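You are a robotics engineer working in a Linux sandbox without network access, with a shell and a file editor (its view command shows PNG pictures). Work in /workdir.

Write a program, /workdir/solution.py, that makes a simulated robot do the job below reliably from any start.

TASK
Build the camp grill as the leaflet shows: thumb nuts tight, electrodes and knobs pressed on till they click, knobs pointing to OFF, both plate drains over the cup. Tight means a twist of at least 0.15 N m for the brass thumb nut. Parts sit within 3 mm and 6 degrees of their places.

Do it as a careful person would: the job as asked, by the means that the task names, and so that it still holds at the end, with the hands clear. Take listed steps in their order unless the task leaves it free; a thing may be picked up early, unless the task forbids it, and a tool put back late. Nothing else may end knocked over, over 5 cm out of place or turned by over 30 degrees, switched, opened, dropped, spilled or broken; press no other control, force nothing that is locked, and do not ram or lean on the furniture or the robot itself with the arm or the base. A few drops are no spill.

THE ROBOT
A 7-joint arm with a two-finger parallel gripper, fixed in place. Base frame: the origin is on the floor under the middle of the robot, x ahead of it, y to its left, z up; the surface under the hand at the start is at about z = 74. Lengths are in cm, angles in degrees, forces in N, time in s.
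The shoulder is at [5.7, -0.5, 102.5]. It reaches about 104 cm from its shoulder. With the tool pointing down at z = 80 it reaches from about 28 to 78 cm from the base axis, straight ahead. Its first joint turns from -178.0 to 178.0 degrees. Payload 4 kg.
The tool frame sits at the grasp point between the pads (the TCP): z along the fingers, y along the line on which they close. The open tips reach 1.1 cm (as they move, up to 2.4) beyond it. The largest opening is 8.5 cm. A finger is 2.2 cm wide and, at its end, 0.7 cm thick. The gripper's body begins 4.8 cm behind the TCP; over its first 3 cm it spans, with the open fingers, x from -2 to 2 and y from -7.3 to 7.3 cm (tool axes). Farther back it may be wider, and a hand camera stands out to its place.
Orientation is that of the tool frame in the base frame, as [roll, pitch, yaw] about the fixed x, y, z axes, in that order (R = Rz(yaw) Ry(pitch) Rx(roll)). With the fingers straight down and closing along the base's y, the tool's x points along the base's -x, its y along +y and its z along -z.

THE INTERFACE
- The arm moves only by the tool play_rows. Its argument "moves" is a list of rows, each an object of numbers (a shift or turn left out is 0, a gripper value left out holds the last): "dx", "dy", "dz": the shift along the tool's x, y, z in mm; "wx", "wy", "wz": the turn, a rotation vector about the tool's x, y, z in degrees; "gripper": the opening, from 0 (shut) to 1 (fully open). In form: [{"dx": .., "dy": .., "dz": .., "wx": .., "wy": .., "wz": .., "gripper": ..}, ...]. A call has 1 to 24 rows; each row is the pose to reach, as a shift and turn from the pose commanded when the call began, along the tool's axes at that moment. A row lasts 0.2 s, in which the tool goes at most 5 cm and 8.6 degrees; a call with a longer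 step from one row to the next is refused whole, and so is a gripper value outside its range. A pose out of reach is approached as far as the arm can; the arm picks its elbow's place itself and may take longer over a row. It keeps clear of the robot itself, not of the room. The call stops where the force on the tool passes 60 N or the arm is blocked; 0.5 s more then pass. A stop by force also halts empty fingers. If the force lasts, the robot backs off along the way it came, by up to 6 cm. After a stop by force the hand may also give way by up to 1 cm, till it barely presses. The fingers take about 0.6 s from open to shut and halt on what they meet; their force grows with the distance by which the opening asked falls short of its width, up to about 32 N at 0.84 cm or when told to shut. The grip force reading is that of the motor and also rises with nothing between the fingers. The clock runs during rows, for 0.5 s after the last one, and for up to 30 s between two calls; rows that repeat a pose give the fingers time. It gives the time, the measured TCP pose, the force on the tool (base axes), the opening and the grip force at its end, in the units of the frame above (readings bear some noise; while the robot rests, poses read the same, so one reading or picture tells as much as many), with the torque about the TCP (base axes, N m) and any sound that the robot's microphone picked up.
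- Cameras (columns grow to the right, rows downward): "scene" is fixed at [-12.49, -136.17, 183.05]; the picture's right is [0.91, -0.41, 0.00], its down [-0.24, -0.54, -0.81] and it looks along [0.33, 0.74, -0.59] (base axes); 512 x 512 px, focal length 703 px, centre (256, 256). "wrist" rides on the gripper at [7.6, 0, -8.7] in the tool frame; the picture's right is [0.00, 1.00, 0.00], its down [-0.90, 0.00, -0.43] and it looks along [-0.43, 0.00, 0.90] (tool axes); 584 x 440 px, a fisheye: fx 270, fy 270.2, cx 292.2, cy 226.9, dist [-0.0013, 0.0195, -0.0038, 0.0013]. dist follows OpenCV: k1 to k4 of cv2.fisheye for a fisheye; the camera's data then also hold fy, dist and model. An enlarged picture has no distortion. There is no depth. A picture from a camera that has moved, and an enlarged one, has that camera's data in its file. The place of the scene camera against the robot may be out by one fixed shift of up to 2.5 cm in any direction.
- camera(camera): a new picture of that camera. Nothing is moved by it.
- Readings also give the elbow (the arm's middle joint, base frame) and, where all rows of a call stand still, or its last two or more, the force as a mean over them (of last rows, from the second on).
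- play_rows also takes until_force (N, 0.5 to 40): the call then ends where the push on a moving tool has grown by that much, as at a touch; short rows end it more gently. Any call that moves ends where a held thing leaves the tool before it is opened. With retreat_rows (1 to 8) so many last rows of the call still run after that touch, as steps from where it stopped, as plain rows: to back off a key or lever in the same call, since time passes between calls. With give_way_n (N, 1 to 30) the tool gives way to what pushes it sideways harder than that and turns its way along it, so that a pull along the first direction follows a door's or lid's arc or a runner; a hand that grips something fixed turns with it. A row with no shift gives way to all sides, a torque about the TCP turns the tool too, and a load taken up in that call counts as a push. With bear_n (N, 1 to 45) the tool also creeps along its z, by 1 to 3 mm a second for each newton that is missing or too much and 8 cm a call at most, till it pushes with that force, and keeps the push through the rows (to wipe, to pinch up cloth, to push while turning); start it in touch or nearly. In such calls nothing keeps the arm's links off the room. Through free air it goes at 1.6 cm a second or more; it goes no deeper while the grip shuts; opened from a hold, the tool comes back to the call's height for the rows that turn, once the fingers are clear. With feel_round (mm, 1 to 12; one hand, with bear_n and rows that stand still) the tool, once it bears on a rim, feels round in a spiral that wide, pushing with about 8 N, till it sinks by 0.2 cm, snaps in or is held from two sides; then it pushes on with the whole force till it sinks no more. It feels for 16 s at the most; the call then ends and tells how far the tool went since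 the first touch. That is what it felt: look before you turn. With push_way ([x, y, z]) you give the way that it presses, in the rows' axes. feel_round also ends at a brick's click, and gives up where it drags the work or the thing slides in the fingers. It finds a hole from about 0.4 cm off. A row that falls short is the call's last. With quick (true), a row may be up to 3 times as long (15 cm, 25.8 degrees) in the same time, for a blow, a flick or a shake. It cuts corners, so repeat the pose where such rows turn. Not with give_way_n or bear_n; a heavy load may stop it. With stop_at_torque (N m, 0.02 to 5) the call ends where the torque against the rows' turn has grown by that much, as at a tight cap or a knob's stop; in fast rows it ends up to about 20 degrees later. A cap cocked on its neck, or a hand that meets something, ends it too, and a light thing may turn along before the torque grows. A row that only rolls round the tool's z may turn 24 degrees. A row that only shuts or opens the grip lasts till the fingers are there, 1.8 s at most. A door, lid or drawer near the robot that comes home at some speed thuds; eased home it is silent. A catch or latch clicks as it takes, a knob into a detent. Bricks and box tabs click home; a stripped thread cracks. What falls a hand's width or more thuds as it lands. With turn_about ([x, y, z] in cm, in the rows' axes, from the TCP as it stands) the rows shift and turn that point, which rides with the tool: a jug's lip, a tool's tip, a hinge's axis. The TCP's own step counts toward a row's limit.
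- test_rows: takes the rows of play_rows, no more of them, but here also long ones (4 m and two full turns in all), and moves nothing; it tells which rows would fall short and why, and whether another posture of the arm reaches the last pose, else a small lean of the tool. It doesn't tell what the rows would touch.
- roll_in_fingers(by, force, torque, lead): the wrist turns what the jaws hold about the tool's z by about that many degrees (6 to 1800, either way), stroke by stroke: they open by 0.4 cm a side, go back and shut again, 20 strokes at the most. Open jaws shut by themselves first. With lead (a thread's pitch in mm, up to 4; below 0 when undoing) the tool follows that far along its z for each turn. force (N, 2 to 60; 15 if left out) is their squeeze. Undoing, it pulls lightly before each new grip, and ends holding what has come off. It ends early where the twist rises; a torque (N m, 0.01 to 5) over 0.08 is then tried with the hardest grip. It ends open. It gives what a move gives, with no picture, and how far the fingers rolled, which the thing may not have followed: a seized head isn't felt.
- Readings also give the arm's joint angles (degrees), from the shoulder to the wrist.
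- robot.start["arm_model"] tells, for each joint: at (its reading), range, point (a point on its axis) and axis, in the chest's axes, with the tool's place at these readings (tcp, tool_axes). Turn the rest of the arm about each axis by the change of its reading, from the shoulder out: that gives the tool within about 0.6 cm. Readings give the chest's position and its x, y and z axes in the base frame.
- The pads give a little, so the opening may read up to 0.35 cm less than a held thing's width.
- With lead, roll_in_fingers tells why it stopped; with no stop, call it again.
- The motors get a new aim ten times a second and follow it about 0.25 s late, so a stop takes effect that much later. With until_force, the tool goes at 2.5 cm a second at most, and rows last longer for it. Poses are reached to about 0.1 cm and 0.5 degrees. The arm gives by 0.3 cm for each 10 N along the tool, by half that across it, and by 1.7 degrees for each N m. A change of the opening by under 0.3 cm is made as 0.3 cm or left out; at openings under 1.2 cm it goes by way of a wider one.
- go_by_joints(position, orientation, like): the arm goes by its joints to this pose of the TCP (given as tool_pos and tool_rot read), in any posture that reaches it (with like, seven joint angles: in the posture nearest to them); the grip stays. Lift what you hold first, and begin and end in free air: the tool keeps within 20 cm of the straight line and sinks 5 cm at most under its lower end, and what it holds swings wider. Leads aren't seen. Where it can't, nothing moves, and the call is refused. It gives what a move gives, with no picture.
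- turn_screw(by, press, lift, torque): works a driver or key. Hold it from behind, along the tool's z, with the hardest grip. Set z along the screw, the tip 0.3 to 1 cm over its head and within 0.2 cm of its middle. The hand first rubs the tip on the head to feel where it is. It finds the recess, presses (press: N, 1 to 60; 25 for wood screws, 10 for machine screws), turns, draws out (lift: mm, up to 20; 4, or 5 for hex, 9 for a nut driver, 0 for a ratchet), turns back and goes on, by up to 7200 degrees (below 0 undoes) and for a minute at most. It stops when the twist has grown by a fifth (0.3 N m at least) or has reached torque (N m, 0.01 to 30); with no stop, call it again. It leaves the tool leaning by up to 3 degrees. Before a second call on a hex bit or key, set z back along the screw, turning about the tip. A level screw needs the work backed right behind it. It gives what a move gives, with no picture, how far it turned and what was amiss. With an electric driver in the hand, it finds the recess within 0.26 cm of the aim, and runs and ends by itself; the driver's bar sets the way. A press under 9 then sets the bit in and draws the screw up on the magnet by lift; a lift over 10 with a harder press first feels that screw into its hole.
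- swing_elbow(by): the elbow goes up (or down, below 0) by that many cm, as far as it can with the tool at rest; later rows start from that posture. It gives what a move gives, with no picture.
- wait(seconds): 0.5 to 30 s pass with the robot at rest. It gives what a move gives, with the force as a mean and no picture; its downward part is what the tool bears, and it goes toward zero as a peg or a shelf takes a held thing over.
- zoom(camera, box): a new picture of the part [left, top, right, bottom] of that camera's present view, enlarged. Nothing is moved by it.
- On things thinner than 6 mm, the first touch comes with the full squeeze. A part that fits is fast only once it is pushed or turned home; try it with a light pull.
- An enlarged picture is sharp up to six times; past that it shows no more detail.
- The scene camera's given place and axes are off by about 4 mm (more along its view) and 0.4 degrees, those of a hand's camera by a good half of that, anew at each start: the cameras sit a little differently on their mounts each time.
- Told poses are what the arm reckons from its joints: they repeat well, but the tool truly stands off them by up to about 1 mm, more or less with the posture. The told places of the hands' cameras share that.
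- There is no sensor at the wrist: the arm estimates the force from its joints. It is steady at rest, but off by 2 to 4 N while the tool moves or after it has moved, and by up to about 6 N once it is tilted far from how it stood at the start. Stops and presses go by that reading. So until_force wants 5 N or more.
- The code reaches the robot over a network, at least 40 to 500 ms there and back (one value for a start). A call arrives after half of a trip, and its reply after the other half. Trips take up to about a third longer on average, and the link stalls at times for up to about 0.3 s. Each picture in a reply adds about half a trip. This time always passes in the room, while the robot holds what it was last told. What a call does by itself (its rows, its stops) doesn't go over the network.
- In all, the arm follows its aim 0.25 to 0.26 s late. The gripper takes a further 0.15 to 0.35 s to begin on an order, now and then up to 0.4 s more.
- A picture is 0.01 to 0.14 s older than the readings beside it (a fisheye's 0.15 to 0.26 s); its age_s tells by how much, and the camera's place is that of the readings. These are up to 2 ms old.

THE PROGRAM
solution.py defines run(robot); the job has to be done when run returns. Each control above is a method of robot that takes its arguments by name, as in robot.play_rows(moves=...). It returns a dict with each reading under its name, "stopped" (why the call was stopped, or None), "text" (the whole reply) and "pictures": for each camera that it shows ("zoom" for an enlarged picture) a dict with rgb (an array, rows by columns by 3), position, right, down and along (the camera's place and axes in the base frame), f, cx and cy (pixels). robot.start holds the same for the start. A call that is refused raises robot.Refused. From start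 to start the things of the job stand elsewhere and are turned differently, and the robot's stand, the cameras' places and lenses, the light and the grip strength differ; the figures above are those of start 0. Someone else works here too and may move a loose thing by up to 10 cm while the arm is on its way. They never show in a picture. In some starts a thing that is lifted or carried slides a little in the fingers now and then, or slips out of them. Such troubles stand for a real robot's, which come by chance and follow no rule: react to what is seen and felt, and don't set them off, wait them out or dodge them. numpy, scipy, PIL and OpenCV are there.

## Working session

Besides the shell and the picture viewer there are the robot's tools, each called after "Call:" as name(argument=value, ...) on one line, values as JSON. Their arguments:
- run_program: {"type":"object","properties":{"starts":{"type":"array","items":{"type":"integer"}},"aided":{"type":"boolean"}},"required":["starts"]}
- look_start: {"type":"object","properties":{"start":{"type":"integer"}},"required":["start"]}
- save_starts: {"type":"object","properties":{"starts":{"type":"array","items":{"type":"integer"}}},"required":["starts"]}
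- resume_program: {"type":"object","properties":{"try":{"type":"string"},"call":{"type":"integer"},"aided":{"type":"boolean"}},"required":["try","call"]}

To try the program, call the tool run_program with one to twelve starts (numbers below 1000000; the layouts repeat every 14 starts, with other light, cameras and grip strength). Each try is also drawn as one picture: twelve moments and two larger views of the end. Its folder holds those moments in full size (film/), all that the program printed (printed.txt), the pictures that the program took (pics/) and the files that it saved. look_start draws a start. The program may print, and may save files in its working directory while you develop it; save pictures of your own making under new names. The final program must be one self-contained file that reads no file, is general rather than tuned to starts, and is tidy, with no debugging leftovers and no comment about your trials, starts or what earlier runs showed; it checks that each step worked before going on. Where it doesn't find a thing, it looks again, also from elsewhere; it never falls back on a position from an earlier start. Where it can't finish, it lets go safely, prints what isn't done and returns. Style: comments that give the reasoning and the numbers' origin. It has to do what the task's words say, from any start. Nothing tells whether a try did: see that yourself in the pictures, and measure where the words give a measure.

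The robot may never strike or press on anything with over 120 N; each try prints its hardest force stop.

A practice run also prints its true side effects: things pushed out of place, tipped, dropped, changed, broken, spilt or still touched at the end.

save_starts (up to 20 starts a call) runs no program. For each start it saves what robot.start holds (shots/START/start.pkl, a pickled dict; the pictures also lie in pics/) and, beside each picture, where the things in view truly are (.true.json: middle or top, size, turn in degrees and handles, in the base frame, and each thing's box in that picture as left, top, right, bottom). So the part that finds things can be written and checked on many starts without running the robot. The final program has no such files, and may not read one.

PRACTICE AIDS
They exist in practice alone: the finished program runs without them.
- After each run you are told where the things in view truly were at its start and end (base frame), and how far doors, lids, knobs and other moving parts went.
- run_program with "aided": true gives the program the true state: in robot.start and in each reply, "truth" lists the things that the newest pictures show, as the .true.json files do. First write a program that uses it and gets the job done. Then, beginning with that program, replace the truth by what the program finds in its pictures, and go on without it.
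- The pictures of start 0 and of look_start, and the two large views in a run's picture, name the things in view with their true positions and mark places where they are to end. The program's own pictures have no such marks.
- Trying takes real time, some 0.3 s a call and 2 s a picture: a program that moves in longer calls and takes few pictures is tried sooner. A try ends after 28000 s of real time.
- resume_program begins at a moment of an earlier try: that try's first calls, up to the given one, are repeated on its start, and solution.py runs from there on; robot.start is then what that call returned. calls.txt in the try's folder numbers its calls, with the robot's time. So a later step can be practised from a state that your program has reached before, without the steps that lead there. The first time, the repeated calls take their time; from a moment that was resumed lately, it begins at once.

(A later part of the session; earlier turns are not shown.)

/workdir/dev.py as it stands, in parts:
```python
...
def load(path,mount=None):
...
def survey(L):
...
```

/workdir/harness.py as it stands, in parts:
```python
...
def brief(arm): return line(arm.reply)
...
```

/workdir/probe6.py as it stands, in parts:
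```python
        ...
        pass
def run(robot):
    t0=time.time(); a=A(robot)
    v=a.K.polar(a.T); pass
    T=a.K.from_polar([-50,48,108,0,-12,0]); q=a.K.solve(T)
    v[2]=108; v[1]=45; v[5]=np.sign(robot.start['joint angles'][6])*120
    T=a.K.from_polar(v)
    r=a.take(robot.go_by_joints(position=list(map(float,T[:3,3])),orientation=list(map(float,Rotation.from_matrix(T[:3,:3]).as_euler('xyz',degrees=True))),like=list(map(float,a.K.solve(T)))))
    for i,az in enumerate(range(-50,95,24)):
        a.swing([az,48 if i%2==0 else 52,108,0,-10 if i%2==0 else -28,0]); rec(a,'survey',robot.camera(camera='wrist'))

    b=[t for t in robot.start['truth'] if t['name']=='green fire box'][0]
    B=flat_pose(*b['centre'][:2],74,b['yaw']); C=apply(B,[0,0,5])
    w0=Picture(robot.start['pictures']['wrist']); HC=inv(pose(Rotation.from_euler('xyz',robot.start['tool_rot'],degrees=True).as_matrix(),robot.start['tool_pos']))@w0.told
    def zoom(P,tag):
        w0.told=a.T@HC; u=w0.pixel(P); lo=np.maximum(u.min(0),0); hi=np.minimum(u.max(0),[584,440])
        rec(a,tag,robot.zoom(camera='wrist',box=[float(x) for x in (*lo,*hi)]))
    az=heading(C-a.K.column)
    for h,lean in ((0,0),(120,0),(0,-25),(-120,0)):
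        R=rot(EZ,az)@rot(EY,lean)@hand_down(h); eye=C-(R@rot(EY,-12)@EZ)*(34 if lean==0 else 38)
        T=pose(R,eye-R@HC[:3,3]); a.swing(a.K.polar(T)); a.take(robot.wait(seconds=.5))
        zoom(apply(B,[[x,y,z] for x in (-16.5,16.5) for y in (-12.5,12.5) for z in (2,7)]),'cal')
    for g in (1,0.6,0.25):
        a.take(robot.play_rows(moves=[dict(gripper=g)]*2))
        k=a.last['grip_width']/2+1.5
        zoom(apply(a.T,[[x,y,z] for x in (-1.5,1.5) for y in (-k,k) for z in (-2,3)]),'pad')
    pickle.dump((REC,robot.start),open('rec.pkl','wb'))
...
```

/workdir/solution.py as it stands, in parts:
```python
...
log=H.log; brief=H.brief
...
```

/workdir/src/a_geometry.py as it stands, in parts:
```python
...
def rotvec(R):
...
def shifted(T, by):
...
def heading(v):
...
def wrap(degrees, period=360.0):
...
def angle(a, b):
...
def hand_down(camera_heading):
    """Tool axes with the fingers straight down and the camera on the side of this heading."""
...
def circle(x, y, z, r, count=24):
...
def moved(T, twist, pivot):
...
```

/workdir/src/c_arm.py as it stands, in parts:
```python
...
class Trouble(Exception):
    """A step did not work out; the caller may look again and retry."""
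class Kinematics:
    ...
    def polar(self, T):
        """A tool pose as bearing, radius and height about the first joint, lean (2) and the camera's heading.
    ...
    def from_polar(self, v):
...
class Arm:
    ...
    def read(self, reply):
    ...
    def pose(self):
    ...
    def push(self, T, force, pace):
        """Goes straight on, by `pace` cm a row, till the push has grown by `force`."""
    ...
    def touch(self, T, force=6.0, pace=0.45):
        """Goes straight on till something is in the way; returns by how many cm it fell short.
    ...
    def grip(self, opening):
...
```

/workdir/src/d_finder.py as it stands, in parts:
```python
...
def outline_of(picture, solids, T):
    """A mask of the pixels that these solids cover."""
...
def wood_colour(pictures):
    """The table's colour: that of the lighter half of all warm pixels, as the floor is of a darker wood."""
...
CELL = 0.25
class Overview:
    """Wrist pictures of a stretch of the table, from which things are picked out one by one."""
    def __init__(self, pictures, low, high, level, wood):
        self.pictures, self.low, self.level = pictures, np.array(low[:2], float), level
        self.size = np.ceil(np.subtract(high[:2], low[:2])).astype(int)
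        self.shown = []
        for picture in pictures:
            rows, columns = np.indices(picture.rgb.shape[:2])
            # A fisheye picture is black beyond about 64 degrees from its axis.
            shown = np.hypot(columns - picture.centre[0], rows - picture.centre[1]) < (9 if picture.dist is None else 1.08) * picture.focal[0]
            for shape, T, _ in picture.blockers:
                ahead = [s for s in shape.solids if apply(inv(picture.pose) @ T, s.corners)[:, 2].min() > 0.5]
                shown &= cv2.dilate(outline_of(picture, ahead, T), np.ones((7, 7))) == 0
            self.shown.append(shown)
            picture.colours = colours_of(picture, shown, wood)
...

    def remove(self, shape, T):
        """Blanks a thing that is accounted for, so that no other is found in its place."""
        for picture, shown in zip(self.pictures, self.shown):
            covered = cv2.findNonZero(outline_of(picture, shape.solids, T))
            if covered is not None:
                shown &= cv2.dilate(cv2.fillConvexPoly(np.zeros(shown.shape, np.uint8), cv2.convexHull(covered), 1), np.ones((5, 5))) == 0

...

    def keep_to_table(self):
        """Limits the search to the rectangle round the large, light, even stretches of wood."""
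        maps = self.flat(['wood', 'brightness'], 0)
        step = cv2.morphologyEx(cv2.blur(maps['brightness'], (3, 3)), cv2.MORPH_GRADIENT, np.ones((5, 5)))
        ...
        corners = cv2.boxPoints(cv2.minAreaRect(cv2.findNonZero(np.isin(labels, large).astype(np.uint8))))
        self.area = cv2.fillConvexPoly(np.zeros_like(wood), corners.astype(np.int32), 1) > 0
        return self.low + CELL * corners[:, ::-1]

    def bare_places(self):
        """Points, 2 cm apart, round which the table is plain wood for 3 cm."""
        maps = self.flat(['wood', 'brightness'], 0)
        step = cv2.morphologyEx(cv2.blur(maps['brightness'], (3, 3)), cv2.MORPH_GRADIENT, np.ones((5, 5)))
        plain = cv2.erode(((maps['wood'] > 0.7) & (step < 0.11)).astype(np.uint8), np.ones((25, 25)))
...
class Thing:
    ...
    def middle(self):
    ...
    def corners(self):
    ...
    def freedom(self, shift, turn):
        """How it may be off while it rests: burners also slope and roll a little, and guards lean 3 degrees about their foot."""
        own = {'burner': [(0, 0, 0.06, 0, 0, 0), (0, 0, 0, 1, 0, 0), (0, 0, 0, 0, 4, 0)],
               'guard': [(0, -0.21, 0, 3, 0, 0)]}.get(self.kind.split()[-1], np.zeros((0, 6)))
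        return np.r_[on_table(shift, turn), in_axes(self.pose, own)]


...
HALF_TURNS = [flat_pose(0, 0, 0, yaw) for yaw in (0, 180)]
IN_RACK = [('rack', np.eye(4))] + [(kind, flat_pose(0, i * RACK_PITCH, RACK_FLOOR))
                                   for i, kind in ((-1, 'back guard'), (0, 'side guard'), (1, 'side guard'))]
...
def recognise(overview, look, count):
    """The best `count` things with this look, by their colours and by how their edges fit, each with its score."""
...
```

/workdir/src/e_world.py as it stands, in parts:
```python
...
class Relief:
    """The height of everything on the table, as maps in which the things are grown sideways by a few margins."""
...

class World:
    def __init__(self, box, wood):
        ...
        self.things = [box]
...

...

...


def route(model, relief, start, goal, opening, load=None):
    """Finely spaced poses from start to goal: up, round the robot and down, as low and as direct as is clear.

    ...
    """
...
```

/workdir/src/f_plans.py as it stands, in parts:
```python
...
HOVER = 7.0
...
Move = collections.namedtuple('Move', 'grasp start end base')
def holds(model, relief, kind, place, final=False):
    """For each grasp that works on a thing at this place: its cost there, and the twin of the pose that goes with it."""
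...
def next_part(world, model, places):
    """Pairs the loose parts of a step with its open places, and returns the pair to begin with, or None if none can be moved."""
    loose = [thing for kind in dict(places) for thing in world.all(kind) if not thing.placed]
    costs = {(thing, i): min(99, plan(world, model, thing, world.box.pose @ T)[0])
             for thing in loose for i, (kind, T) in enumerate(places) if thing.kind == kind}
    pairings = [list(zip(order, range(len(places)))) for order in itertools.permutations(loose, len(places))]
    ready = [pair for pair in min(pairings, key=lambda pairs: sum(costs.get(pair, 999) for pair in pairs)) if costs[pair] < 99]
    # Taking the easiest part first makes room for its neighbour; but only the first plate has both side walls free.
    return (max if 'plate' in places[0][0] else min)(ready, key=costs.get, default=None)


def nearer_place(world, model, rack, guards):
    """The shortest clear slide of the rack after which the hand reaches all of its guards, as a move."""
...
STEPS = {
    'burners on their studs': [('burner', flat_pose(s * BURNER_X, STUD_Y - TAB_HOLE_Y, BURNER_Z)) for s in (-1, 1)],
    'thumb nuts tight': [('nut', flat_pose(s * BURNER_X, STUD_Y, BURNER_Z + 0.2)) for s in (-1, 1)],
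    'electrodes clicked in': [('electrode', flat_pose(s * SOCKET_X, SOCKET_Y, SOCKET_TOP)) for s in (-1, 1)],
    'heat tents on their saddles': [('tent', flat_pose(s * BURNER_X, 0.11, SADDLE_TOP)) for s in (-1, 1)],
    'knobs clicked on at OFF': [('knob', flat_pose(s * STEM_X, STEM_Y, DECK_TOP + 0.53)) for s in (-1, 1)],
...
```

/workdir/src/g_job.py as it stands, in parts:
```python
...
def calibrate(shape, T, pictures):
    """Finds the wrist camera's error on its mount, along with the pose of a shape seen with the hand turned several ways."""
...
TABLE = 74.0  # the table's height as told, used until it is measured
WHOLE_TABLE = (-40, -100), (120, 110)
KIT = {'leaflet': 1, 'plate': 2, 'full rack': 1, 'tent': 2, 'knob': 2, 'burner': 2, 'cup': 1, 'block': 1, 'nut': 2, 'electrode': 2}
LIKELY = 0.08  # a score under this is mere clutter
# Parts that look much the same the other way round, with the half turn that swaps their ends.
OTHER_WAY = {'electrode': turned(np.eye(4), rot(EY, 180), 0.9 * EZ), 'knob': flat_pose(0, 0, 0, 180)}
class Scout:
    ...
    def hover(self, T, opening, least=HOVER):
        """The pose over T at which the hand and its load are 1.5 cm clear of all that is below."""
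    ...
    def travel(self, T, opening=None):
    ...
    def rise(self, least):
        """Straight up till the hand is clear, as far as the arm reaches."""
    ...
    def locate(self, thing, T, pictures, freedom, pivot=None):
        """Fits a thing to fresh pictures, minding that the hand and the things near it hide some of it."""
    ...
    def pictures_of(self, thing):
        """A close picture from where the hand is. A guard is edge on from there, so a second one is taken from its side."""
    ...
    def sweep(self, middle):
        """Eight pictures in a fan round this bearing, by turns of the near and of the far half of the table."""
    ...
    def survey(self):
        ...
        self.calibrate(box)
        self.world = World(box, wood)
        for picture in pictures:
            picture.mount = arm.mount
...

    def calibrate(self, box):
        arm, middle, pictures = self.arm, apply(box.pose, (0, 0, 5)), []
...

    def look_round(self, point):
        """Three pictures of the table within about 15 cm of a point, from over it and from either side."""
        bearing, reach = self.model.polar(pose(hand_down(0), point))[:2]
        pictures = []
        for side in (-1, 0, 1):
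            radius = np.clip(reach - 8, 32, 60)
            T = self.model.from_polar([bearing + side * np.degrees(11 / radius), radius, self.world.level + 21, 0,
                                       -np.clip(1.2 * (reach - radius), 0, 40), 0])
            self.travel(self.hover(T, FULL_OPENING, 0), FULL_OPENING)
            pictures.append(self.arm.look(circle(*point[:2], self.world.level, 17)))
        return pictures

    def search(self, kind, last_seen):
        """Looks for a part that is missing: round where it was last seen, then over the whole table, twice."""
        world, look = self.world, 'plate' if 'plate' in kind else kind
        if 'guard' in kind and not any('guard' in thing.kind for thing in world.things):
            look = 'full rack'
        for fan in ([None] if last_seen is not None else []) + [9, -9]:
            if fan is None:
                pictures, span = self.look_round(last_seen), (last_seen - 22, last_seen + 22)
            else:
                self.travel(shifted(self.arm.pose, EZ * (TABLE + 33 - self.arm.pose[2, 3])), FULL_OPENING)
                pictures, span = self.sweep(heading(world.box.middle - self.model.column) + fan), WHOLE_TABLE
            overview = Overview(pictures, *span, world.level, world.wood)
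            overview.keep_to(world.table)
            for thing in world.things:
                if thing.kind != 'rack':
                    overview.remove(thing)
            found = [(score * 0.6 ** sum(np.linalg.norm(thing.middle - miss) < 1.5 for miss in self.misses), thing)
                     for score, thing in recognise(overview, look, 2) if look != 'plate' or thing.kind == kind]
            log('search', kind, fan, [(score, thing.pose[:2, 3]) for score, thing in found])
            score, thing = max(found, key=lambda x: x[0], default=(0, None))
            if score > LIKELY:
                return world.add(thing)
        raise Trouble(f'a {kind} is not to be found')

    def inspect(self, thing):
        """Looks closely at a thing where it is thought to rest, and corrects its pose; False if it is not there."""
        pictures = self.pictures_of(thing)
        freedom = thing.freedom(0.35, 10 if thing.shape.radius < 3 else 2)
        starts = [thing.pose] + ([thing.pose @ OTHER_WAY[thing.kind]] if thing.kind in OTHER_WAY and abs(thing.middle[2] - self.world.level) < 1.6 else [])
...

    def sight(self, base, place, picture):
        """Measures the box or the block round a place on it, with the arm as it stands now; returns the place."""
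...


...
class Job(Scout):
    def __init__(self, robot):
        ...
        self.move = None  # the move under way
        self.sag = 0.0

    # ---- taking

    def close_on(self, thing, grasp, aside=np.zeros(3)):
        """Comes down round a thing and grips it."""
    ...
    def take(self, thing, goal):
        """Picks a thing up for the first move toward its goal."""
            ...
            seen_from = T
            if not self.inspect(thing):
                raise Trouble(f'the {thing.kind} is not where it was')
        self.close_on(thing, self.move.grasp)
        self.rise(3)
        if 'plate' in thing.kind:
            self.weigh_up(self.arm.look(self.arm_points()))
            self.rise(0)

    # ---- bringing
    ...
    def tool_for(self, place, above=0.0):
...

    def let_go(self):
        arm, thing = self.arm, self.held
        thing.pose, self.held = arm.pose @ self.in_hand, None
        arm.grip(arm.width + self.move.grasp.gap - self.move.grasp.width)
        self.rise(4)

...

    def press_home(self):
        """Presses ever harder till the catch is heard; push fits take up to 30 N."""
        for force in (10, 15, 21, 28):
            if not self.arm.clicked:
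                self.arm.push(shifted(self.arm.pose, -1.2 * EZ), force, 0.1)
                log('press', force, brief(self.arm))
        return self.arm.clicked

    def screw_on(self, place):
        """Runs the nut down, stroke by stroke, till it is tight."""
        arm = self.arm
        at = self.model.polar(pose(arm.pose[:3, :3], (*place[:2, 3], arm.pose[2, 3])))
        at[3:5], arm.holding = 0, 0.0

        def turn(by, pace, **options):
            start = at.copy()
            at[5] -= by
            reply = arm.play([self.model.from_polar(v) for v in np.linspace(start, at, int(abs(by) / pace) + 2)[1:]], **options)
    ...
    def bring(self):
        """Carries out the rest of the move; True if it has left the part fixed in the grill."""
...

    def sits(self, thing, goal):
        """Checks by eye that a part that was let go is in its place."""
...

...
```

View /workdir/pics/mapA.png

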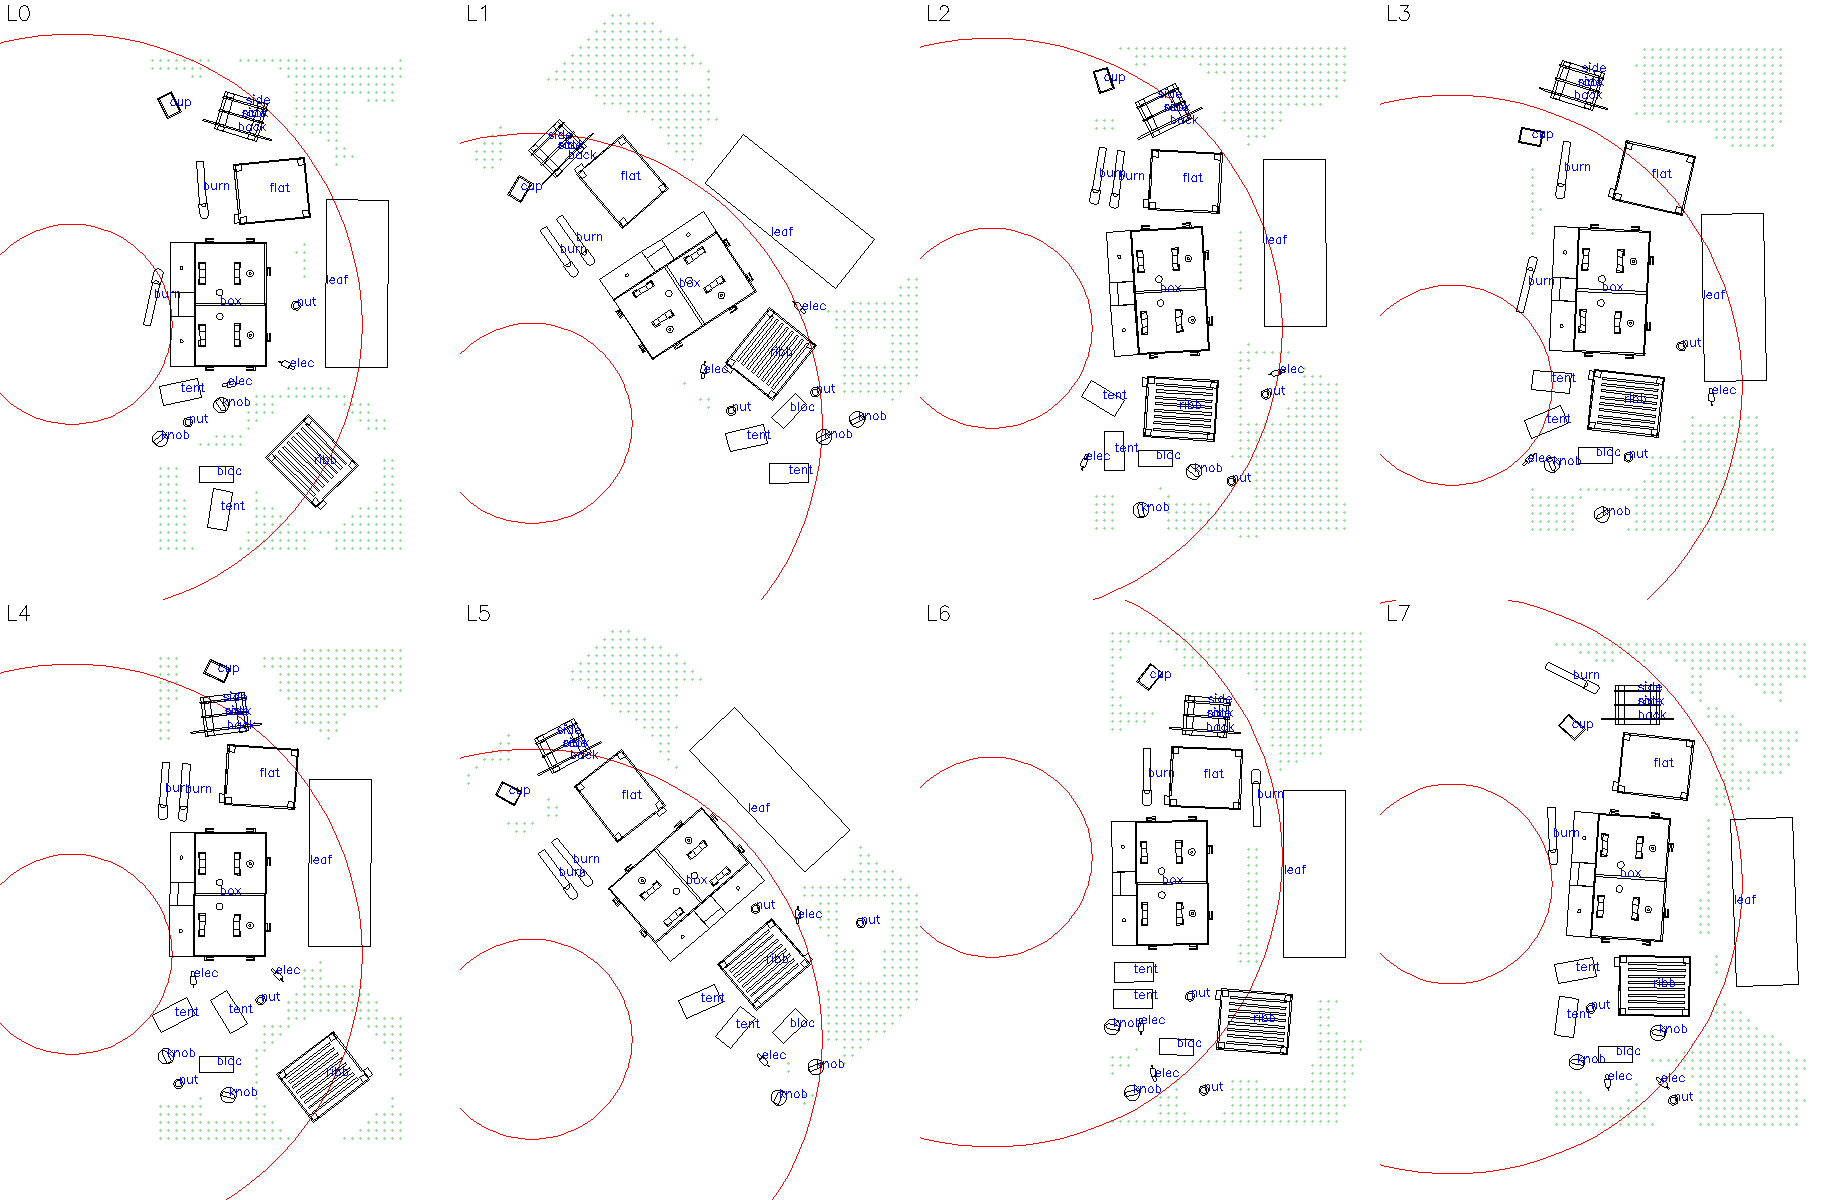

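View /workdir/pics/leaf1.png

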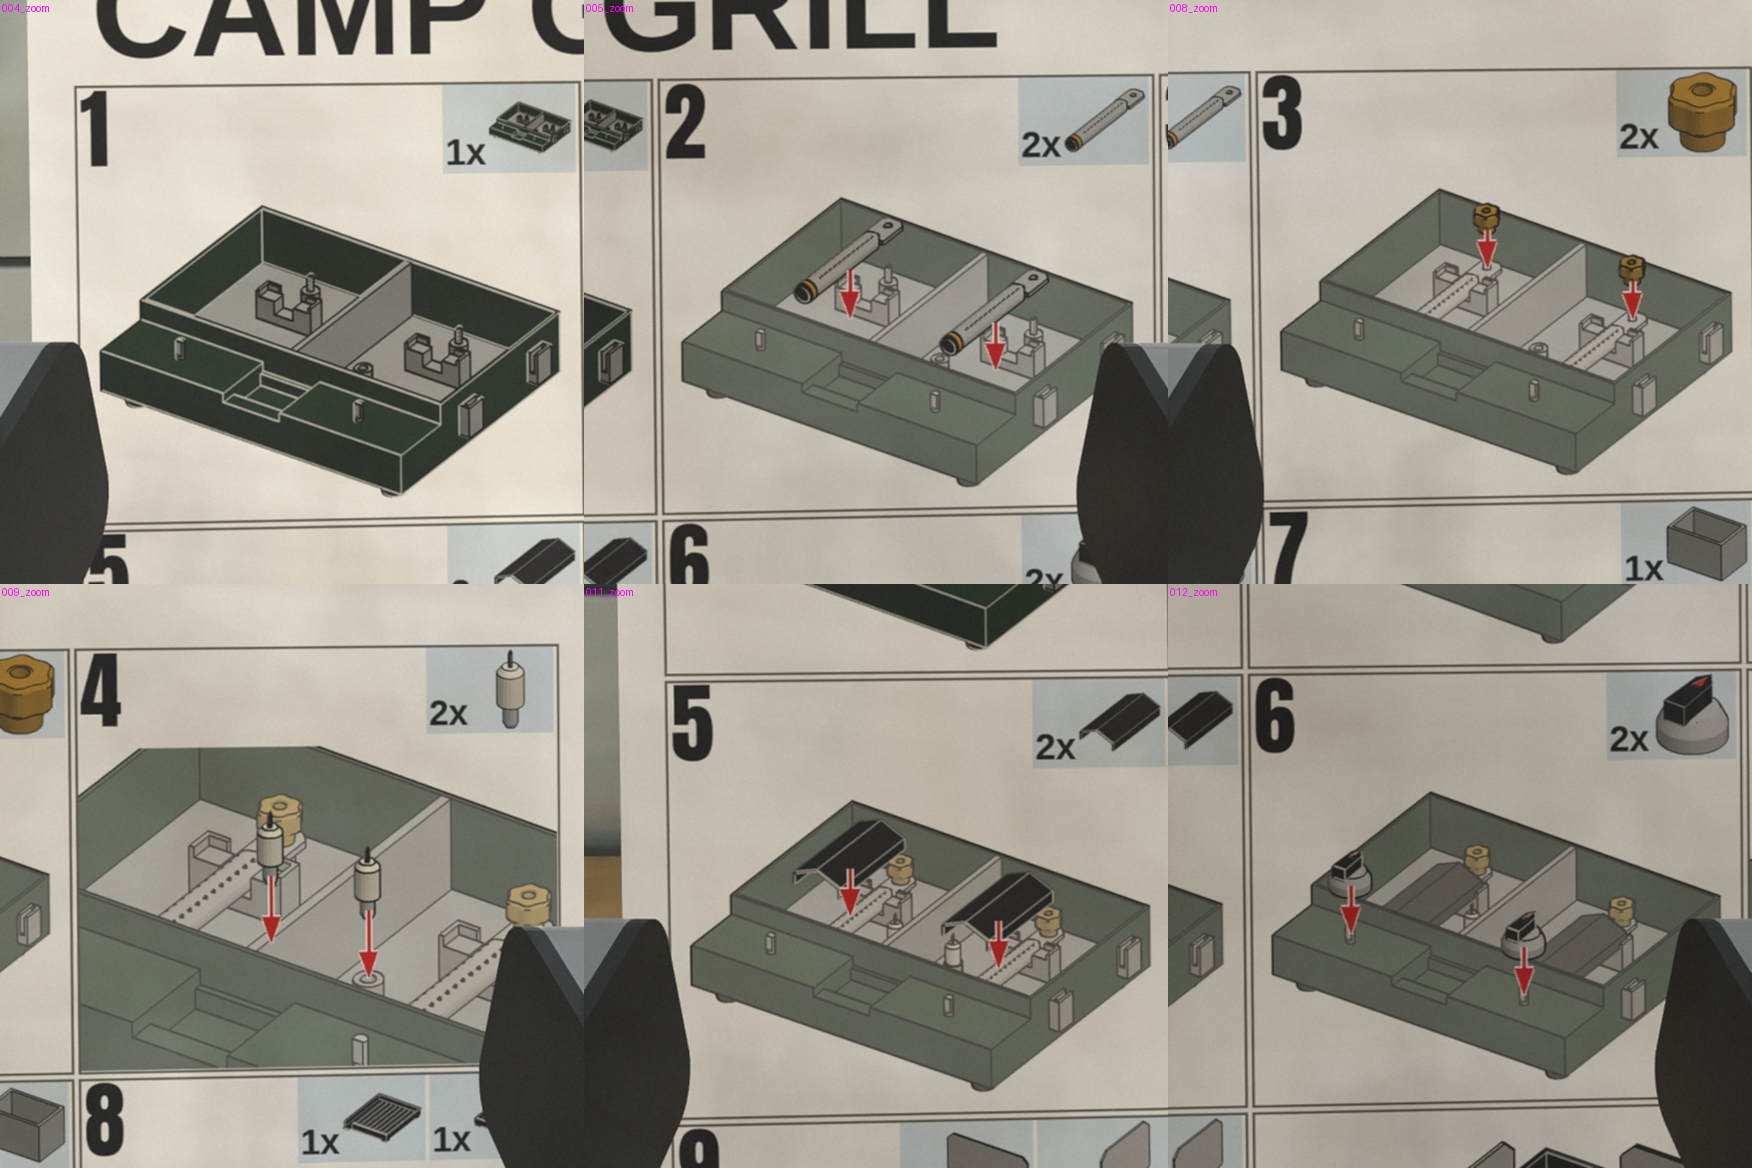

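```bash
cd /workdir; python3 - <<'EOF'
import re
p='src/d_finder.py'; s=open(p).read()
s=s.replace('''    def remove(self, shape, T):
        """Blanks a thing that is accounted for, so that no other is found in its place."""
        for picture, shown in zip(self.pictures, self.shown):
            covered = cv2.findNonZero(outline_of(picture, shape.solids, T))
''','''    def remove(self, thing):
        """Blanks a thing that is accounted for, so that no other is found in its place."""
        for picture, shown in zip(self.pictures, self.shown):
            picture.blockers.append((thing.shape, thing.pose, 0))
            covered = cv2.findNonZero(outline_of(picture, thing.shape.solids, thing.pose))
''')
s=s.replace('''    def keep_to_table(self):
        """Limits the search to the rectangle round the large, light, even stretches of wood."""
''','''    def table(self):
        """The corners of the rectangle round the large, light, even stretches of wood."""
''')
s=s.replace('''        self.area = cv2.fillConvexPoly(np.zeros_like(wood), corners.astype(np.int32), 1) > 0
        return self.low + CELL * corners[:, ::-1]
''','''        return self.low + CELL * corners[:, ::-1]

    def keep_to(self, corners):
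        cells = np.rint((corners - self.low) / CELL)[:, ::-1].astype(np.int32)
        self.area = cv2.fillConvexPoly(np.zeros(self.area.shape, np.uint8), cells, 1) > 0
''')
open(p,'w').write(s)

p='src/e_world.py'; s=open(p).read()
a=s.index('class World:'); b=s.index('def route(')
s=s[:a]+'''# What is on the table besides the box, the large things first: they are found most surely, and hide the others.
KIT = {'leaflet': 1, 'flat plate': 1, 'ribbed plate': 1, 'back guard': 1, 'side guard': 2, 'tent': 2, 'knob': 2, 'burner': 2, 'cup': 1,
       'block': 1, 'nut': 2, 'electrode': 2}
LIKELY = 0.08  # a score under this is mere clutter


class World:
    def __init__(self, box, wood, overview):
        self.box, self.level, self.wood = box, box.pose[2, 3], wood
        self.things = [box]
        self.misses = []  # places where a part was thought to be and was not
        self.table = overview.table()
        overview.keep_to(self.table)
        self.bare = overview.bare_places()

    def all(self, kind):
        return [thing for thing in self.things if thing.kind == kind]

    def loose(self, kinds):
        return [thing for thing in self.things if thing.kind in kinds and not thing.placed]

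    def lacks(self, kind):
        return KIT[kind] - len(self.all(kind))

    def doubt(self, thing):
        return sum(np.linalg.norm(thing.middle - miss) < 1.5 for miss in self.misses)

    def relief(self, *without):
        return Relief([thing for thing in self.things if thing not in without], self.level)

    def take_stock(self, overview):
        """Adds to the list those of the missing things that an overview shows."""
        overview.keep_to(self.table)
        for thing in self.things:
            if thing.kind != 'rack':
                overview.remove(thing)
        for kind in filter(self.lacks, KIT):
            look = 'plate' if 'plate' in kind else 'full rack' if kind == 'back guard' and self.lacks('side guard') == 2 else kind
            found = recognise(overview, look, (2 if look == 'plate' else self.lacks(kind)) + bool(self.misses))
            for score, thing in sorted(((score * 0.6 ** self.doubt(thing), thing) for score, thing in found), key=lambda x: -x[0]):
                log('found', thing.kind, thing.pose[:2, 3], heading(thing.pose[:3, 0]), score)
                if score > LIKELY and self.lacks(kind if look == 'full rack' else thing.kind):
                    overview.remove(thing)
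                    if look == 'full rack':
                        self.things = [t for t in self.things if t.kind != 'rack'] + [Thing(part, thing.pose @ T) for part, T in IN_RACK]
                    else:
                        self.things.append(thing)


'''+s[b:]
open(p,'w').write(s)

p='src/f_plans.py'; s=open(p).read()
s=s.replace("    loose = [thing for kind in dict(places) for thing in world.all(kind) if not thing.placed]\n","    loose = world.loose(dict(places))\n")
open(p,'w').write(s)
EOF
cat > tfind.py <<'EOF'
from dev import *
import time,dev
SC=[]
dev.log=lambda *a:SC.append(f'{a[1][:3]} {a[4]:.2f}')
N={'box':'green fire box','flat plate':'flat','ribbed plate':'ribbed','tent':'tent','knob':'knob','burner':'burner','cup':'cup','side guard':'side wind','back guard':'back wind','nut':'nut','electrode':'electrode'}
PER={'tent':180,'cup':180,'side guard':180,'back guard':180,'nut':60}
for L in map(int,sys.argv[1:]):
    pics,start=survey(L); t0=time.time(); cal=pickle.load(open('cal14.pkl','rb'))[L]; SC.clear()
    for p in pics: p.mount=cal[1]
    wood=wood_colour(pics); O=Overview(pics,(-40,-100),(120,110),cal[0][2,3],wood)
    s=recognise(O,'box',1)[0][0]
    W=World(Thing('box',cal[0]),wood,O); W.take_stock(O); print(L,f'box {s:.2f}',*SC,end=' ')
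    for th in W.things:
        tr=[t for t in start['truth'] if N.get(th.kind,'zz') in t['name']]
        if not tr: continue
        k=th.kind
        t=min(tr,key=lambda t:np.linalg.norm(th.pose[:2,3]-t['centre'][:2])); d=np.linalg.norm(th.pose[:2,3]-t['centre'][:2])
        y=heading(th.pose[:3,2 if k=='electrode' else 0]); dy=wrap(y+180*(k=='electrode')-t['yaw'],PER.get(th.kind,360))
        if (d>.7 or abs(dy)>12) and not (k=='knob' and d>3): print(f'[{th.kind} {d:.1f} {dy:.0f}]',end='')
    print([k for k in KIT if W.lacks(k)],round(time.time()-t0,1))
    for t in W.things: t.shape=None
    pickle.dump(W,open(f'W{L}.pkl','wb'))
    print('   rest:',{k[:4]:round(max([x[0] for x in recognise(O,k,1)],default=0),2) for k in ('plate','tent','knob','burner','cup','nut','electrode','side guard')},flush=True)
EOF
(python3 tfind.py 0 1 2 3 4 5 6 > o1.txt 2>&1 &  OMP_NUM_THREADS=1 python3 tfind.py 7 8 9 10 11 12 13 > o2.txt 2>&1; wait); cat o1.txt o2.txt
```

```text
Traceback (most recent call last):
  File "/workdir/tfind.py", line 12, in <module>
    W=World(Thing('box',cal[0]),wood,O); W.take_stock(O); print(L,f'box {s:.2f}',*SC,end=' ')
                                         ~~~~~~~~~~~~^^^
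  File "/workdir/src/e_world.py", line 106, in take_stock
    if score > LIKELY and self.lacks(kind if look == 'full rack' else thing.kind):
                          ~~~~~~~~~~^^^^^^^^^^^^^^^^^^^^^^^^^^^^^^^^^^^^^^^^^^^^^
  File "/workdir/src/e_world.py", line 87, in lacks
    return KIT[kind] - len(self.all(kind))
           ~~~^^^^^^
KeyError: 'flat plate'
Traceback (most recent call last):
  File "/workdir/tfind.py", line 12, in <module>
    W=World(Thing('box',cal[0]),wood,O); W.take_stock(O); print(L,f'box {s:.2f}',*SC,end=' ')
                                         ~~~~~~~~~~~~^^^
  File "/workdir/src/e_world.py", line 106, in take_stock
    if score > LIKELY and self.lacks(kind if look == 'full rack' else thing.kind):
                          ~~~~~~~~~~^^^^^^^^^^^^^^^^^^^^^^^^^^^^^^^^^^^^^^^^^^^^^
  File "/workdir/src/e_world.py", line 87, in lacks
    return KIT[kind] - len(self.all(kind))
           ~~~^^^^^^
KeyError: 'flat plate'
```

```bash
cd /workdir; python3 - <<'EOF'
p='src/g_job.py'; s=open(p).read()
s=s.replace('''KIT = {'leaflet': 1, 'plate': 2, 'full rack': 1, 'tent': 2, 'knob': 2, 'burner': 2, 'cup': 1, 'block': 1, 'nut': 2, 'electrode': 2}
LIKELY = 0.08  # a score under this is mere clutter
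''','')
s=s.replace('''        self.misses = []  # places where a part was thought to be and was not
''','')
a=s.index("        self.world = World(box, wood)\n"); b=s.index("    def calibrate(self, box):")
s=s[:a]+'''        for picture in pictures:
            picture.mount = arm.mount
        overview = Overview(pictures, *WHOLE_TABLE, box.pose[2, 3], wood)
        self.world = World(box, wood, overview)
        self.world.take_stock(overview)

'''+s[b:]
a=s.index("    def look_round(self, point):"); b=s.index("    def sight(self")
s=s[:a]+'''    def look_round(self, point):
        """Takes stock afresh within about 15 cm of a point, where things may have been moved or dropped."""
        world, pictures = self.world, []
        bearing, reach = self.model.polar(pose(hand_down(0), point))[:2]
        for side in (-1, 0, 1):
            radius = np.clip(reach - 8, 32, 60)
            T = self.model.from_polar([bearing + side * np.degrees(11 / radius), radius, world.level + 21, 0,
                                       -np.clip(1.2 * (reach - radius), 0, 40), 0])
            self.travel(self.hover(T, FULL_OPENING, 0), FULL_OPENING)
            pictures.append(self.arm.look(circle(*point[:2], world.level, 17)))
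        guards = world.loose(GUARDS)
        unsure = [thing for thing in world.loose(set(KIT) - {'leaflet', *GUARDS}) if np.linalg.norm((thing.middle - point)[:2]) < 13]
        unsure += guards if any(map(world.doubt, guards)) else []
        world.things = [thing for thing in world.things if thing not in unsure]
        world.take_stock(Overview(pictures, point - 22, point + 22, world.level, world.wood))
        # What is not seen again still has to be kept clear of, till two close looks have shown that it is gone.
        for thing in unsure:
            if world.lacks(thing.kind) and world.doubt(thing) < 2 and \\
                    all(np.linalg.norm(thing.middle - other.middle) > 2 for other in world.all(thing.kind)):
                world.things.append(thing)

    def muster(self, kind):
        """Searches the whole table, from two more sets of places, while a part of this kind is missing."""
        world = self.world
        for aside in (9, -9):
            if world.lacks(kind):
                self.travel(self.model.from_polar([self.model.polar(self.arm.pose)[0], 42, TABLE + 33, 0, 0, 0]), FULL_OPENING)
                pictures = self.sweep(heading(world.box.middle - self.model.column) + aside)
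                world.take_stock(Overview(pictures, *WHOLE_TABLE, world.level, world.wood))
        if world.lacks(kind):
            raise Trouble(f'a {kind} is not to be found')

    def inspect(self, thing):
        """Looks closely at a thing where it is thought to rest, and corrects its pose."""
        pictures = self.pictures_of(thing)
        freedom = thing.freedom(0.35, 10 if thing.shape.radius < 3 else 2)
        either_way = thing.kind in OTHER_WAY and thing.middle[2] < self.world.level + 1.6
        starts = [thing.pose] + ([thing.pose @ OTHER_WAY[thing.kind]] if either_way else [])
        T, shown = max((self.locate(thing, T, pictures, freedom) for T in starts), key=lambda x: x[1])
        log('inspect', thing.kind, (T - thing.pose)[:3, 3], rotvec(T @ inv(thing.pose)), shown)
        # A thing that has been found again in the same place is there, however faint its edges.
        if shown < (0.22 if self.world.doubt(thing) else 0.35):
            self.world.misses.append(thing.middle)
            raise Trouble(f'the {thing.kind} is not where it was')
        thing.pose = T

'''+s[b:]
s=s.replace('''            if not self.inspect(thing):
                raise Trouble(f'the {thing.kind} is not where it was')
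''','''            self.inspect(thing)
''')
s=s.replace('''        self.close_on(thing, self.move.grasp)
        self.rise(3)
''','''        self.close_on(thing, self.move.grasp)
        if self.arm.touch(shifted(self.arm.pose, 1.5 * EZ), 14, 0.4) > 0.5:  # the heaviest part weighs 5 N
            self.let_go()
            raise Trouble(f'the {thing.kind} is stuck')
        self.rise(1.5)
''')
a=s.index("    def press_home(self):"); b=s.index("    def screw_on(self")
s=s[:a]+'''    def press_home(self):
        """Presses ever harder till the catch is heard; push fits take up to 30 N. If it stays silent, a light pull tells."""
        arm = self.arm
        for force in (10, 15, 21, 28):
            if not arm.clicked:
                arm.push(shifted(arm.pose, -1.2 * EZ), force, 0.1)
                log('press', force, brief(arm))
        if arm.clicked:
            return True
        arm.go(self.tool_for(self.move.end, 0.1), 0.1)
        start = arm.pose
        fast = arm.touch(shifted(start, 0.9 * EZ), 5, 0.15) > 0.4
        log('pull', fast, brief(arm))
        arm.touch(start, 5, 0.2)
        return fast

'''+s[b:]
a=s.index("    def sits(self")
s=s[:a]+'''    def sits(self, thing):
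        """Checks by eye that a part that was let go has stayed in its place."""
        self.travel(self.hover(self.arm.pose, FULL_OPENING, 0), FULL_OPENING)
        pictures = self.pictures_of(thing)
        goal = self.sight(self.world.box, self.move.end, pictures[0])
        T, shown = self.locate(thing, goal, pictures, np.diag([0.2, 0.2, 0.25, 3, 3, 2]))
        log('check', thing.kind, (inv(goal) @ T)[:3, 3], rotvec(inv(goal) @ T), shown)
        return True

    def fit_part(self, thing, goal):
        for _ in range(5):
            self.take(thing, goal)
            if self.bring() and self.sits(thing):
                thing.placed = True
                return
        raise Trouble(f'the {thing.kind} will not stay in its place')

    # ---- the guards' rack

    def slide(self, rack, move):
        """Drags the rack over the table by a cheek, with the guards that stand in it."""
        self.move, rack.pose = move, move.start
        riders = [(guard, inv(rack.pose) @ guard.pose) for guard in self.world.loose(GUARDS)]
        self.travel(self.hover(rack.pose @ move.grasp.pose, FULL_OPENING), FULL_OPENING)
        self.inspect(rack)
        self.way_back = self.way_back or Move(move.grasp, None, rack.pose, None)
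        back = -0.8 * rack.pose[:3, 1]  # the fingers come down short of the guard, which leans
        self.close_on(rack, move.grasp, back)
        short = self.arm.touch(self.tool_for(move.end, 0.15), 15)
        log('slid', short, brief(self.arm))
        self.let_go(back)
        rack.pose[2, 3] = self.world.level
        for guard, T in riders:
            guard.pose = rack.pose @ T
        if short > 1.5:
            raise Trouble('the rack met something on its way')

    def fetch_rack(self):
        """A guard can only be drawn out straight up, so a rack beyond that reach is slid nearer."""
        world, guards = self.world, self.world.loose(GUARDS)
        if world.all('rack') and not all(holds(self.model, world.relief(guard), guard.kind, guard.pose) for guard in guards):
            rack = world.all('rack')[0]
            self.slide(rack, nearer_place(world, self.model, rack, guards))

    def return_rack(self):
        rack, (grasp, _, home, _) = self.world.all('rack')[0], self.way_back
        self.slide(rack, Move(grasp, min((rack.pose @ T for T in HALF_TURNS), key=lambda T: angle(T[:3, 0], home[:3, 0])), home, None))

    # ---- the steps, and what to do when one goes wrong

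    def free_hand(self):
        """Returns a held part to where it was taken from, or else lowers it onto what is below; then backs off."""
        arm = self.arm
        if arm.holding:
            try:
                self.move = self.move._replace(end=self.move.start, base=None)
                self.bring()
            except Trouble:
                if arm.holding:
                    arm.touch(shifted(arm.pose, (self.world.level - self.held_points()[:, 2].min()) * EZ))
                    self.let_go()
        if self.held:
            self.world.things.remove(self.held)
            self.held = None
        arm.grip(max(arm.width + 0.9, 2.2))
        self.rise(HOVER)

    def persist(self, action, *arguments):
        """Carries out an action; after a mishap it frees the hand, looks at the spot again and starts afresh."""
        for tries_left in range(6, -1, -1):
            self.target = None
            try:
                return action(*arguments)
            except (Trouble, self.arm.robot.Refused) as trouble:
                log('TROUBLE', trouble, brief(self.arm))
                if not tries_left:
                    raise
                spot = self.arm.pose[:3, 3] if self.held and not self.arm.holding else None
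                self.free_hand()
                if spot is not None or self.target:
                    self.look_round(self.target.middle if spot is None else spot)

    def fill_one(self, places):
        """Fits a part to one of these places, and strikes that off."""
        for kind in dict(places):
            self.muster(kind)
        if places[0][0] in GUARDS:
            self.fetch_rack()
        self.target, i = next_part(self.world, self.model, places)
        self.fit_part(self.target, self.world.box.pose @ places[i][1])
        del places[i]
'''
s=s.replace('arm_points','held_points')
s=s.replace('''        self.sag = 0.0

''','''        self.target = None  # the part that it is for
        self.way_back = None  # the move that returns the rack to where it stood
        self.sag = 0.0

''')
s=s.replace('''    def let_go(self):
        arm, thing = self.arm, self.held
        thing.pose, self.held = arm.pose @ self.in_hand, None
        arm.grip(arm.width + self.move.grasp.gap - self.move.grasp.width)
''','''    def let_go(self, aside=np.zeros(3)):
        arm, thing = self.arm, self.held
        thing.pose, self.held = arm.pose @ self.in_hand, None
        arm.grip(arm.width + self.move.grasp.gap - self.move.grasp.width)
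        if aside.any():
            arm.go(shifted(arm.pose, aside), 0.2)
''')
open(p,'w').write(s)

open('src/z_run.py','w').write('''

def run(robot):
    job, open_places = Job(robot), {step: list(places) for step, places in STEPS.items()}
    try:
        job.survey()
        for places in open_places.values():
            while places:
                job.persist(job.fill_one, places)
        if job.way_back:
            job.persist(job.return_rack)
        job.rise(12)
        print('The grill is built.')
    except (Trouble, robot.Refused) as trouble:
        print(f'Stopped, as {trouble}. Not done:', '; '.join(step for step, places in open_places.items() if places) or 'rack put back')
        if job.world:
            job.free_hand()
''')

p='src/f_plans.py'; s=open(p).read()
s=s.replace('''and returns the pair to begin with, or None if none can be moved."""''','''and returns the pair to begin with."""''')
s=s.replace('''    ready = [pair for pair in min(pairings, key=lambda pairs: sum(costs.get(pair, 999) for pair in pairs)) if costs[pair] < 99]
''','''    pairs = min(pairings, key=lambda pairs: sum(costs.get(pair, 999) for pair in pairs))
''')
s=s.replace("(ready, key=costs.get, default=None)","([pair for pair in pairs if costs[pair] < 99] or pairs, key=costs.get)")
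open(p,'w').write(s)
p='src/e_world.py'; s=open(p).read()
s=s.replace("LIKELY = 0.08","GUARDS = ('back guard', 'side guard')\nLIKELY = 0.08")
open(p,'w').write(s)
p='src/d_finder.py'; s=open(p).read()
s=s.replace("'guard': [(0, -0.21, 0, 3, 0, 0)]}","'guard': [(0, -0.21, 0, 3, 0, 0), (0.6, 0, 0, 0, 0, 0)]}")
s=s.replace('''burners also slope and roll a little, and guards lean 3 degrees about their foot."""''','''burners also slope and roll a little; guards lean 3 degrees, and slide in their slots."""''')
open(p,'w').write(s)
EOF
export OMP_NUM_THREADS=1; (python3 tfind.py 0 1 2 3 4 5 6 > o1.txt 2>&1 &  python3 tfind.py 7 8 9 10 11 12 13 > o2.txt 2>&1; wait); cat o1.txt o2.txt
```

```text
0 box 0.42 lea 0.63 fla 0.55 rib 0.40 ful 0.18 ten 0.60 ten 0.55 kno 0.43 kno 0.37 bur 0.36 bur 0.32 cup 0.22 blo 0.53 nut 0.36 nut 0.29 ele 0.28 ele 0.25 [] 14.9
   rest: {'plat': np.float64(0.05), 'tent': np.float64(0.01), 'knob': np.float64(0.0), 'burn': np.float64(0.1), 'cup': np.float64(0.05), 'nut': np.float64(0.04), 'elec': np.float64(0.07), 'side': np.float64(0.27)}
1 box 0.50 lea 0.53 rib 0.65 fla 0.57 ful 0.27 ten 0.68 ten 0.59 kno 0.39 kno 0.22 bur 0.33 bur 0.31 cup 0.28 blo 0.56 nut 0.45 nut 0.38 ele 0.15 ele 0.11 [] 13.8
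   rest: {'plat': np.float64(0.06), 'tent': np.float64(0.01), 'knob': 0, 'burn': np.float64(0.14), 'cup': np.float64(0.03), 'nut': np.float64(0.06), 'elec': np.float64(0.05), 'side': np.float64(0.14)}
2 box 0.44 lea 0.59 rib 0.59 fla 0.56 ful 0.30 ten 0.66 ten 0.59 kno 0.44 kno 0.40 bur 0.41 bur 0.32 cup 0.19 blo 0.46 nut 0.38 nut 0.33 ele 0.23 ele 0.10 [] 14.2
   rest: {'plat': np.float64(0.03), 'tent': np.float64(0.01), 'knob': 0, 'burn': np.float64(0.09), 'cup': np.float64(0.04), 'nut': np.float64(0.01), 'elec': np.float64(0.05), 'side': np.float64(0.29)}
3 box 0.43 lea 0.58 fla 0.65 rib 0.64 ful 0.22 ten 0.75 ten 0.57 kno 0.56 kno 0.41 bur 0.51 bur 0.45 cup 0.29 blo 0.66 nut 0.47 nut 0.43 ele 0.22 ele 0.20 [] 14.7
   rest: {'plat': np.float64(0.1), 'tent': np.float64(0.03), 'knob': np.float64(0.0), 'burn': np.float64(0.07), 'cup': np.float64(0.04), 'nut': np.float64(0.05), 'elec': np.float64(0.05), 'side': np.float64(0.25)}
4 box 0.43 lea 0.60 fla 0.56 rib 0.46 ful 0.15 ten 0.67 ten 0.61 kno 0.51 kno 0.46 bur 0.43 bur 0.43 cup 0.22 blo 0.59 nut 0.43 nut 0.40 ele 0.31 ele 0.12 [] 14.4
   rest: {'plat': np.float64(0.03), 'tent': np.float64(0.02), 'knob': np.float64(0.0), 'burn': np.float64(0.06), 'cup': np.float64(0.03), 'nut': np.float64(0.04), 'elec': np.float64(0.1), 'side': np.float64(0.31)}
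5 box 0.52 lea 0.55 rib 0.48 fla 0.48 ful 0.26 ten 0.61 ten 0.60 kno 0.41 kno 0.35 bur 0.41 bur 0.39 cup 0.27 blo 0.51 nut 0.44 nut 0.42 ele 0.26 ele 0.16 [] 13.6
   rest: {'plat': np.float64(0.04), 'tent': np.float64(0.03), 'knob': np.float64(0.0), 'burn': np.float64(0.15), 'cup': np.float64(0.03), 'nut': np.float64(0.06), 'elec': np.float64(0.0), 'side': np.float64(0.12)}
6 box 0.48 lea 0.53 fla 0.58 rib 0.55 ful 0.32 ten 0.70 ten 0.65 kno 0.37 kno 0.35 bur 0.37 bur 0.35 cup 0.25 blo 0.46 nut 0.44 nut 0.41 ele 0.23 ele 0.20 [] 32.8
   rest: {'plat': np.float64(0.33), 'tent': np.float64(0.08), 'knob': np.float64(0.0), 'burn': np.float64(0.17), 'cup': np.float64(0.11), 'nut': np.float64(0.03), 'elec': np.float64(0.05), 'side': np.float64(0.38)}
7 box 0.43 lea 0.57 fla 0.60 rib 0.59 ful 0.22 ten 0.67 ten 0.59 kno 0.43 kno 0.36 bur 0.47 bur 0.34 cup 0.27 blo 0.52 nut 0.47 nut 0.42 ele 0.22 ele 0.14 [] 14.6
   rest: {'plat': np.float64(0.05), 'tent': np.float64(0.04), 'knob': np.float64(0.0), 'burn': np.float64(0.09), 'cup': np.float64(0.05), 'nut': np.float64(0.03), 'elec': np.float64(0.01), 'side': np.float64(0.16)}
8 box 0.42 lea 0.54 rib 0.56 fla 0.52 ful 0.26 ten 0.62 ten 0.61 kno 0.42 kno 0.28 bur 0.36 bur 0.33 cup 0.20 blo 0.43 nut 0.34 nut 0.33 ele 0.26 ele 0.18 [] 13.9
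   rest: {'plat': np.float64(0.03), 'tent': np.float64(0.06), 'knob': 0, 'burn': np.float64(0.05), 'cup': np.float64(0.04), 'nut': np.float64(0.02), 'elec': np.float64(0.02), 'side': np.float64(0.16)}
9 box 0.51 lea 0.54 fla 0.62 rib 0.60 ful 0.13 ten 0.66 ten 0.64 kno 0.47 kno 0.36 bur 0.45 bur 0.43 cup 0.23 blo 0.49 nut 0.45 nut 0.41 ele 0.26 ele 0.17 [back guard 1.2 -1][side guard 1.0 -1][side guard 1.0 -1][electrode 1.4 -178][] 14.5
   rest: {'plat': np.float64(0.03), 'tent': np.float64(0.02), 'knob': np.float64(0.0), 'burn': np.float64(0.19), 'cup': np.float64(0.06), 'nut': np.float64(0.04), 'elec': np.float64(0.04), 'side': np.float64(0.15)}
10 box 0.35 lea 0.57 rib 0.58 fla 0.40 ful 0.14 ten 0.60 ten 0.57 kno 0.37 kno 0.22 bur 0.34 bur 0.31 cup 0.24 blo 0.43 nut 0.34 nut 0.25 ele 0.17 ele 0.09 [burner 0.8 5][nut 0.1 -14][] 15.4
   rest: {'plat': np.float64(0.06), 'tent': np.float64(0.03), 'knob': 0, 'burn': np.float64(0.13), 'cup': np.float64(0.03), 'nut': np.float64(0.04), 'elec': np.float64(0.11), 'side': np.float64(0.1)}
11 box 0.48 lea 0.58 rib 0.65 fla 0.46 ful 0.15 ten 0.59 ten 0.46 kno 0.34 kno 0.34 bur 0.41 bur 0.39 cup 0.15 blo 0.57 nut 0.35 nut 0.30 ele 0.27 ele 0.26 [] 14.6
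   rest: {'plat': np.float64(0.04), 'tent': np.float64(0.01), 'knob': np.float64(0.0), 'burn': np.float64(0.08), 'cup': np.float64(0.02), 'nut': np.float64(0.03), 'elec': np.float64(0.01), 'side': np.float64(0.15)}
12 box 0.38 lea 0.52 fla 0.60 rib 0.56 ful 0.18 ten 0.64 ten 0.51 kno 0.46 kno 0.37 bur 0.47 bur 0.43 cup 0.24 blo 0.49 nut 0.41 nut 0.37 ele 0.24 ele 0.17 [] 14.1
   rest: {'plat': np.float64(0.04), 'tent': np.float64(0.02), 'knob': np.float64(0.0), 'burn': np.float64(0.06), 'cup': np.float64(0.04), 'nut': np.float64(0.05), 'elec': np.float64(0.07), 'side': np.float64(0.3)}
13 box 0.44 lea 0.58 rib 0.55 fla 0.40 ful 0.21 ten 0.65 ten 0.54 kno 0.39 kno 0.38 bur 0.34 bur 0.33 cup 0.34 blo 0.44 nut 0.43 nut 0.36 ele 0.10 ele 0.08 [nut 0.3 -25]['electrode'] 13.5
   rest: {'plat': np.float64(0.03), 'tent': np.float64(0.03), 'knob': np.float64(0.0), 'burn': np.float64(0.11), 'cup': np.float64(0.03), 'nut': np.float64(0.03), 'elec': np.float64(0.08), 'side': np.float64(0.17)}
```

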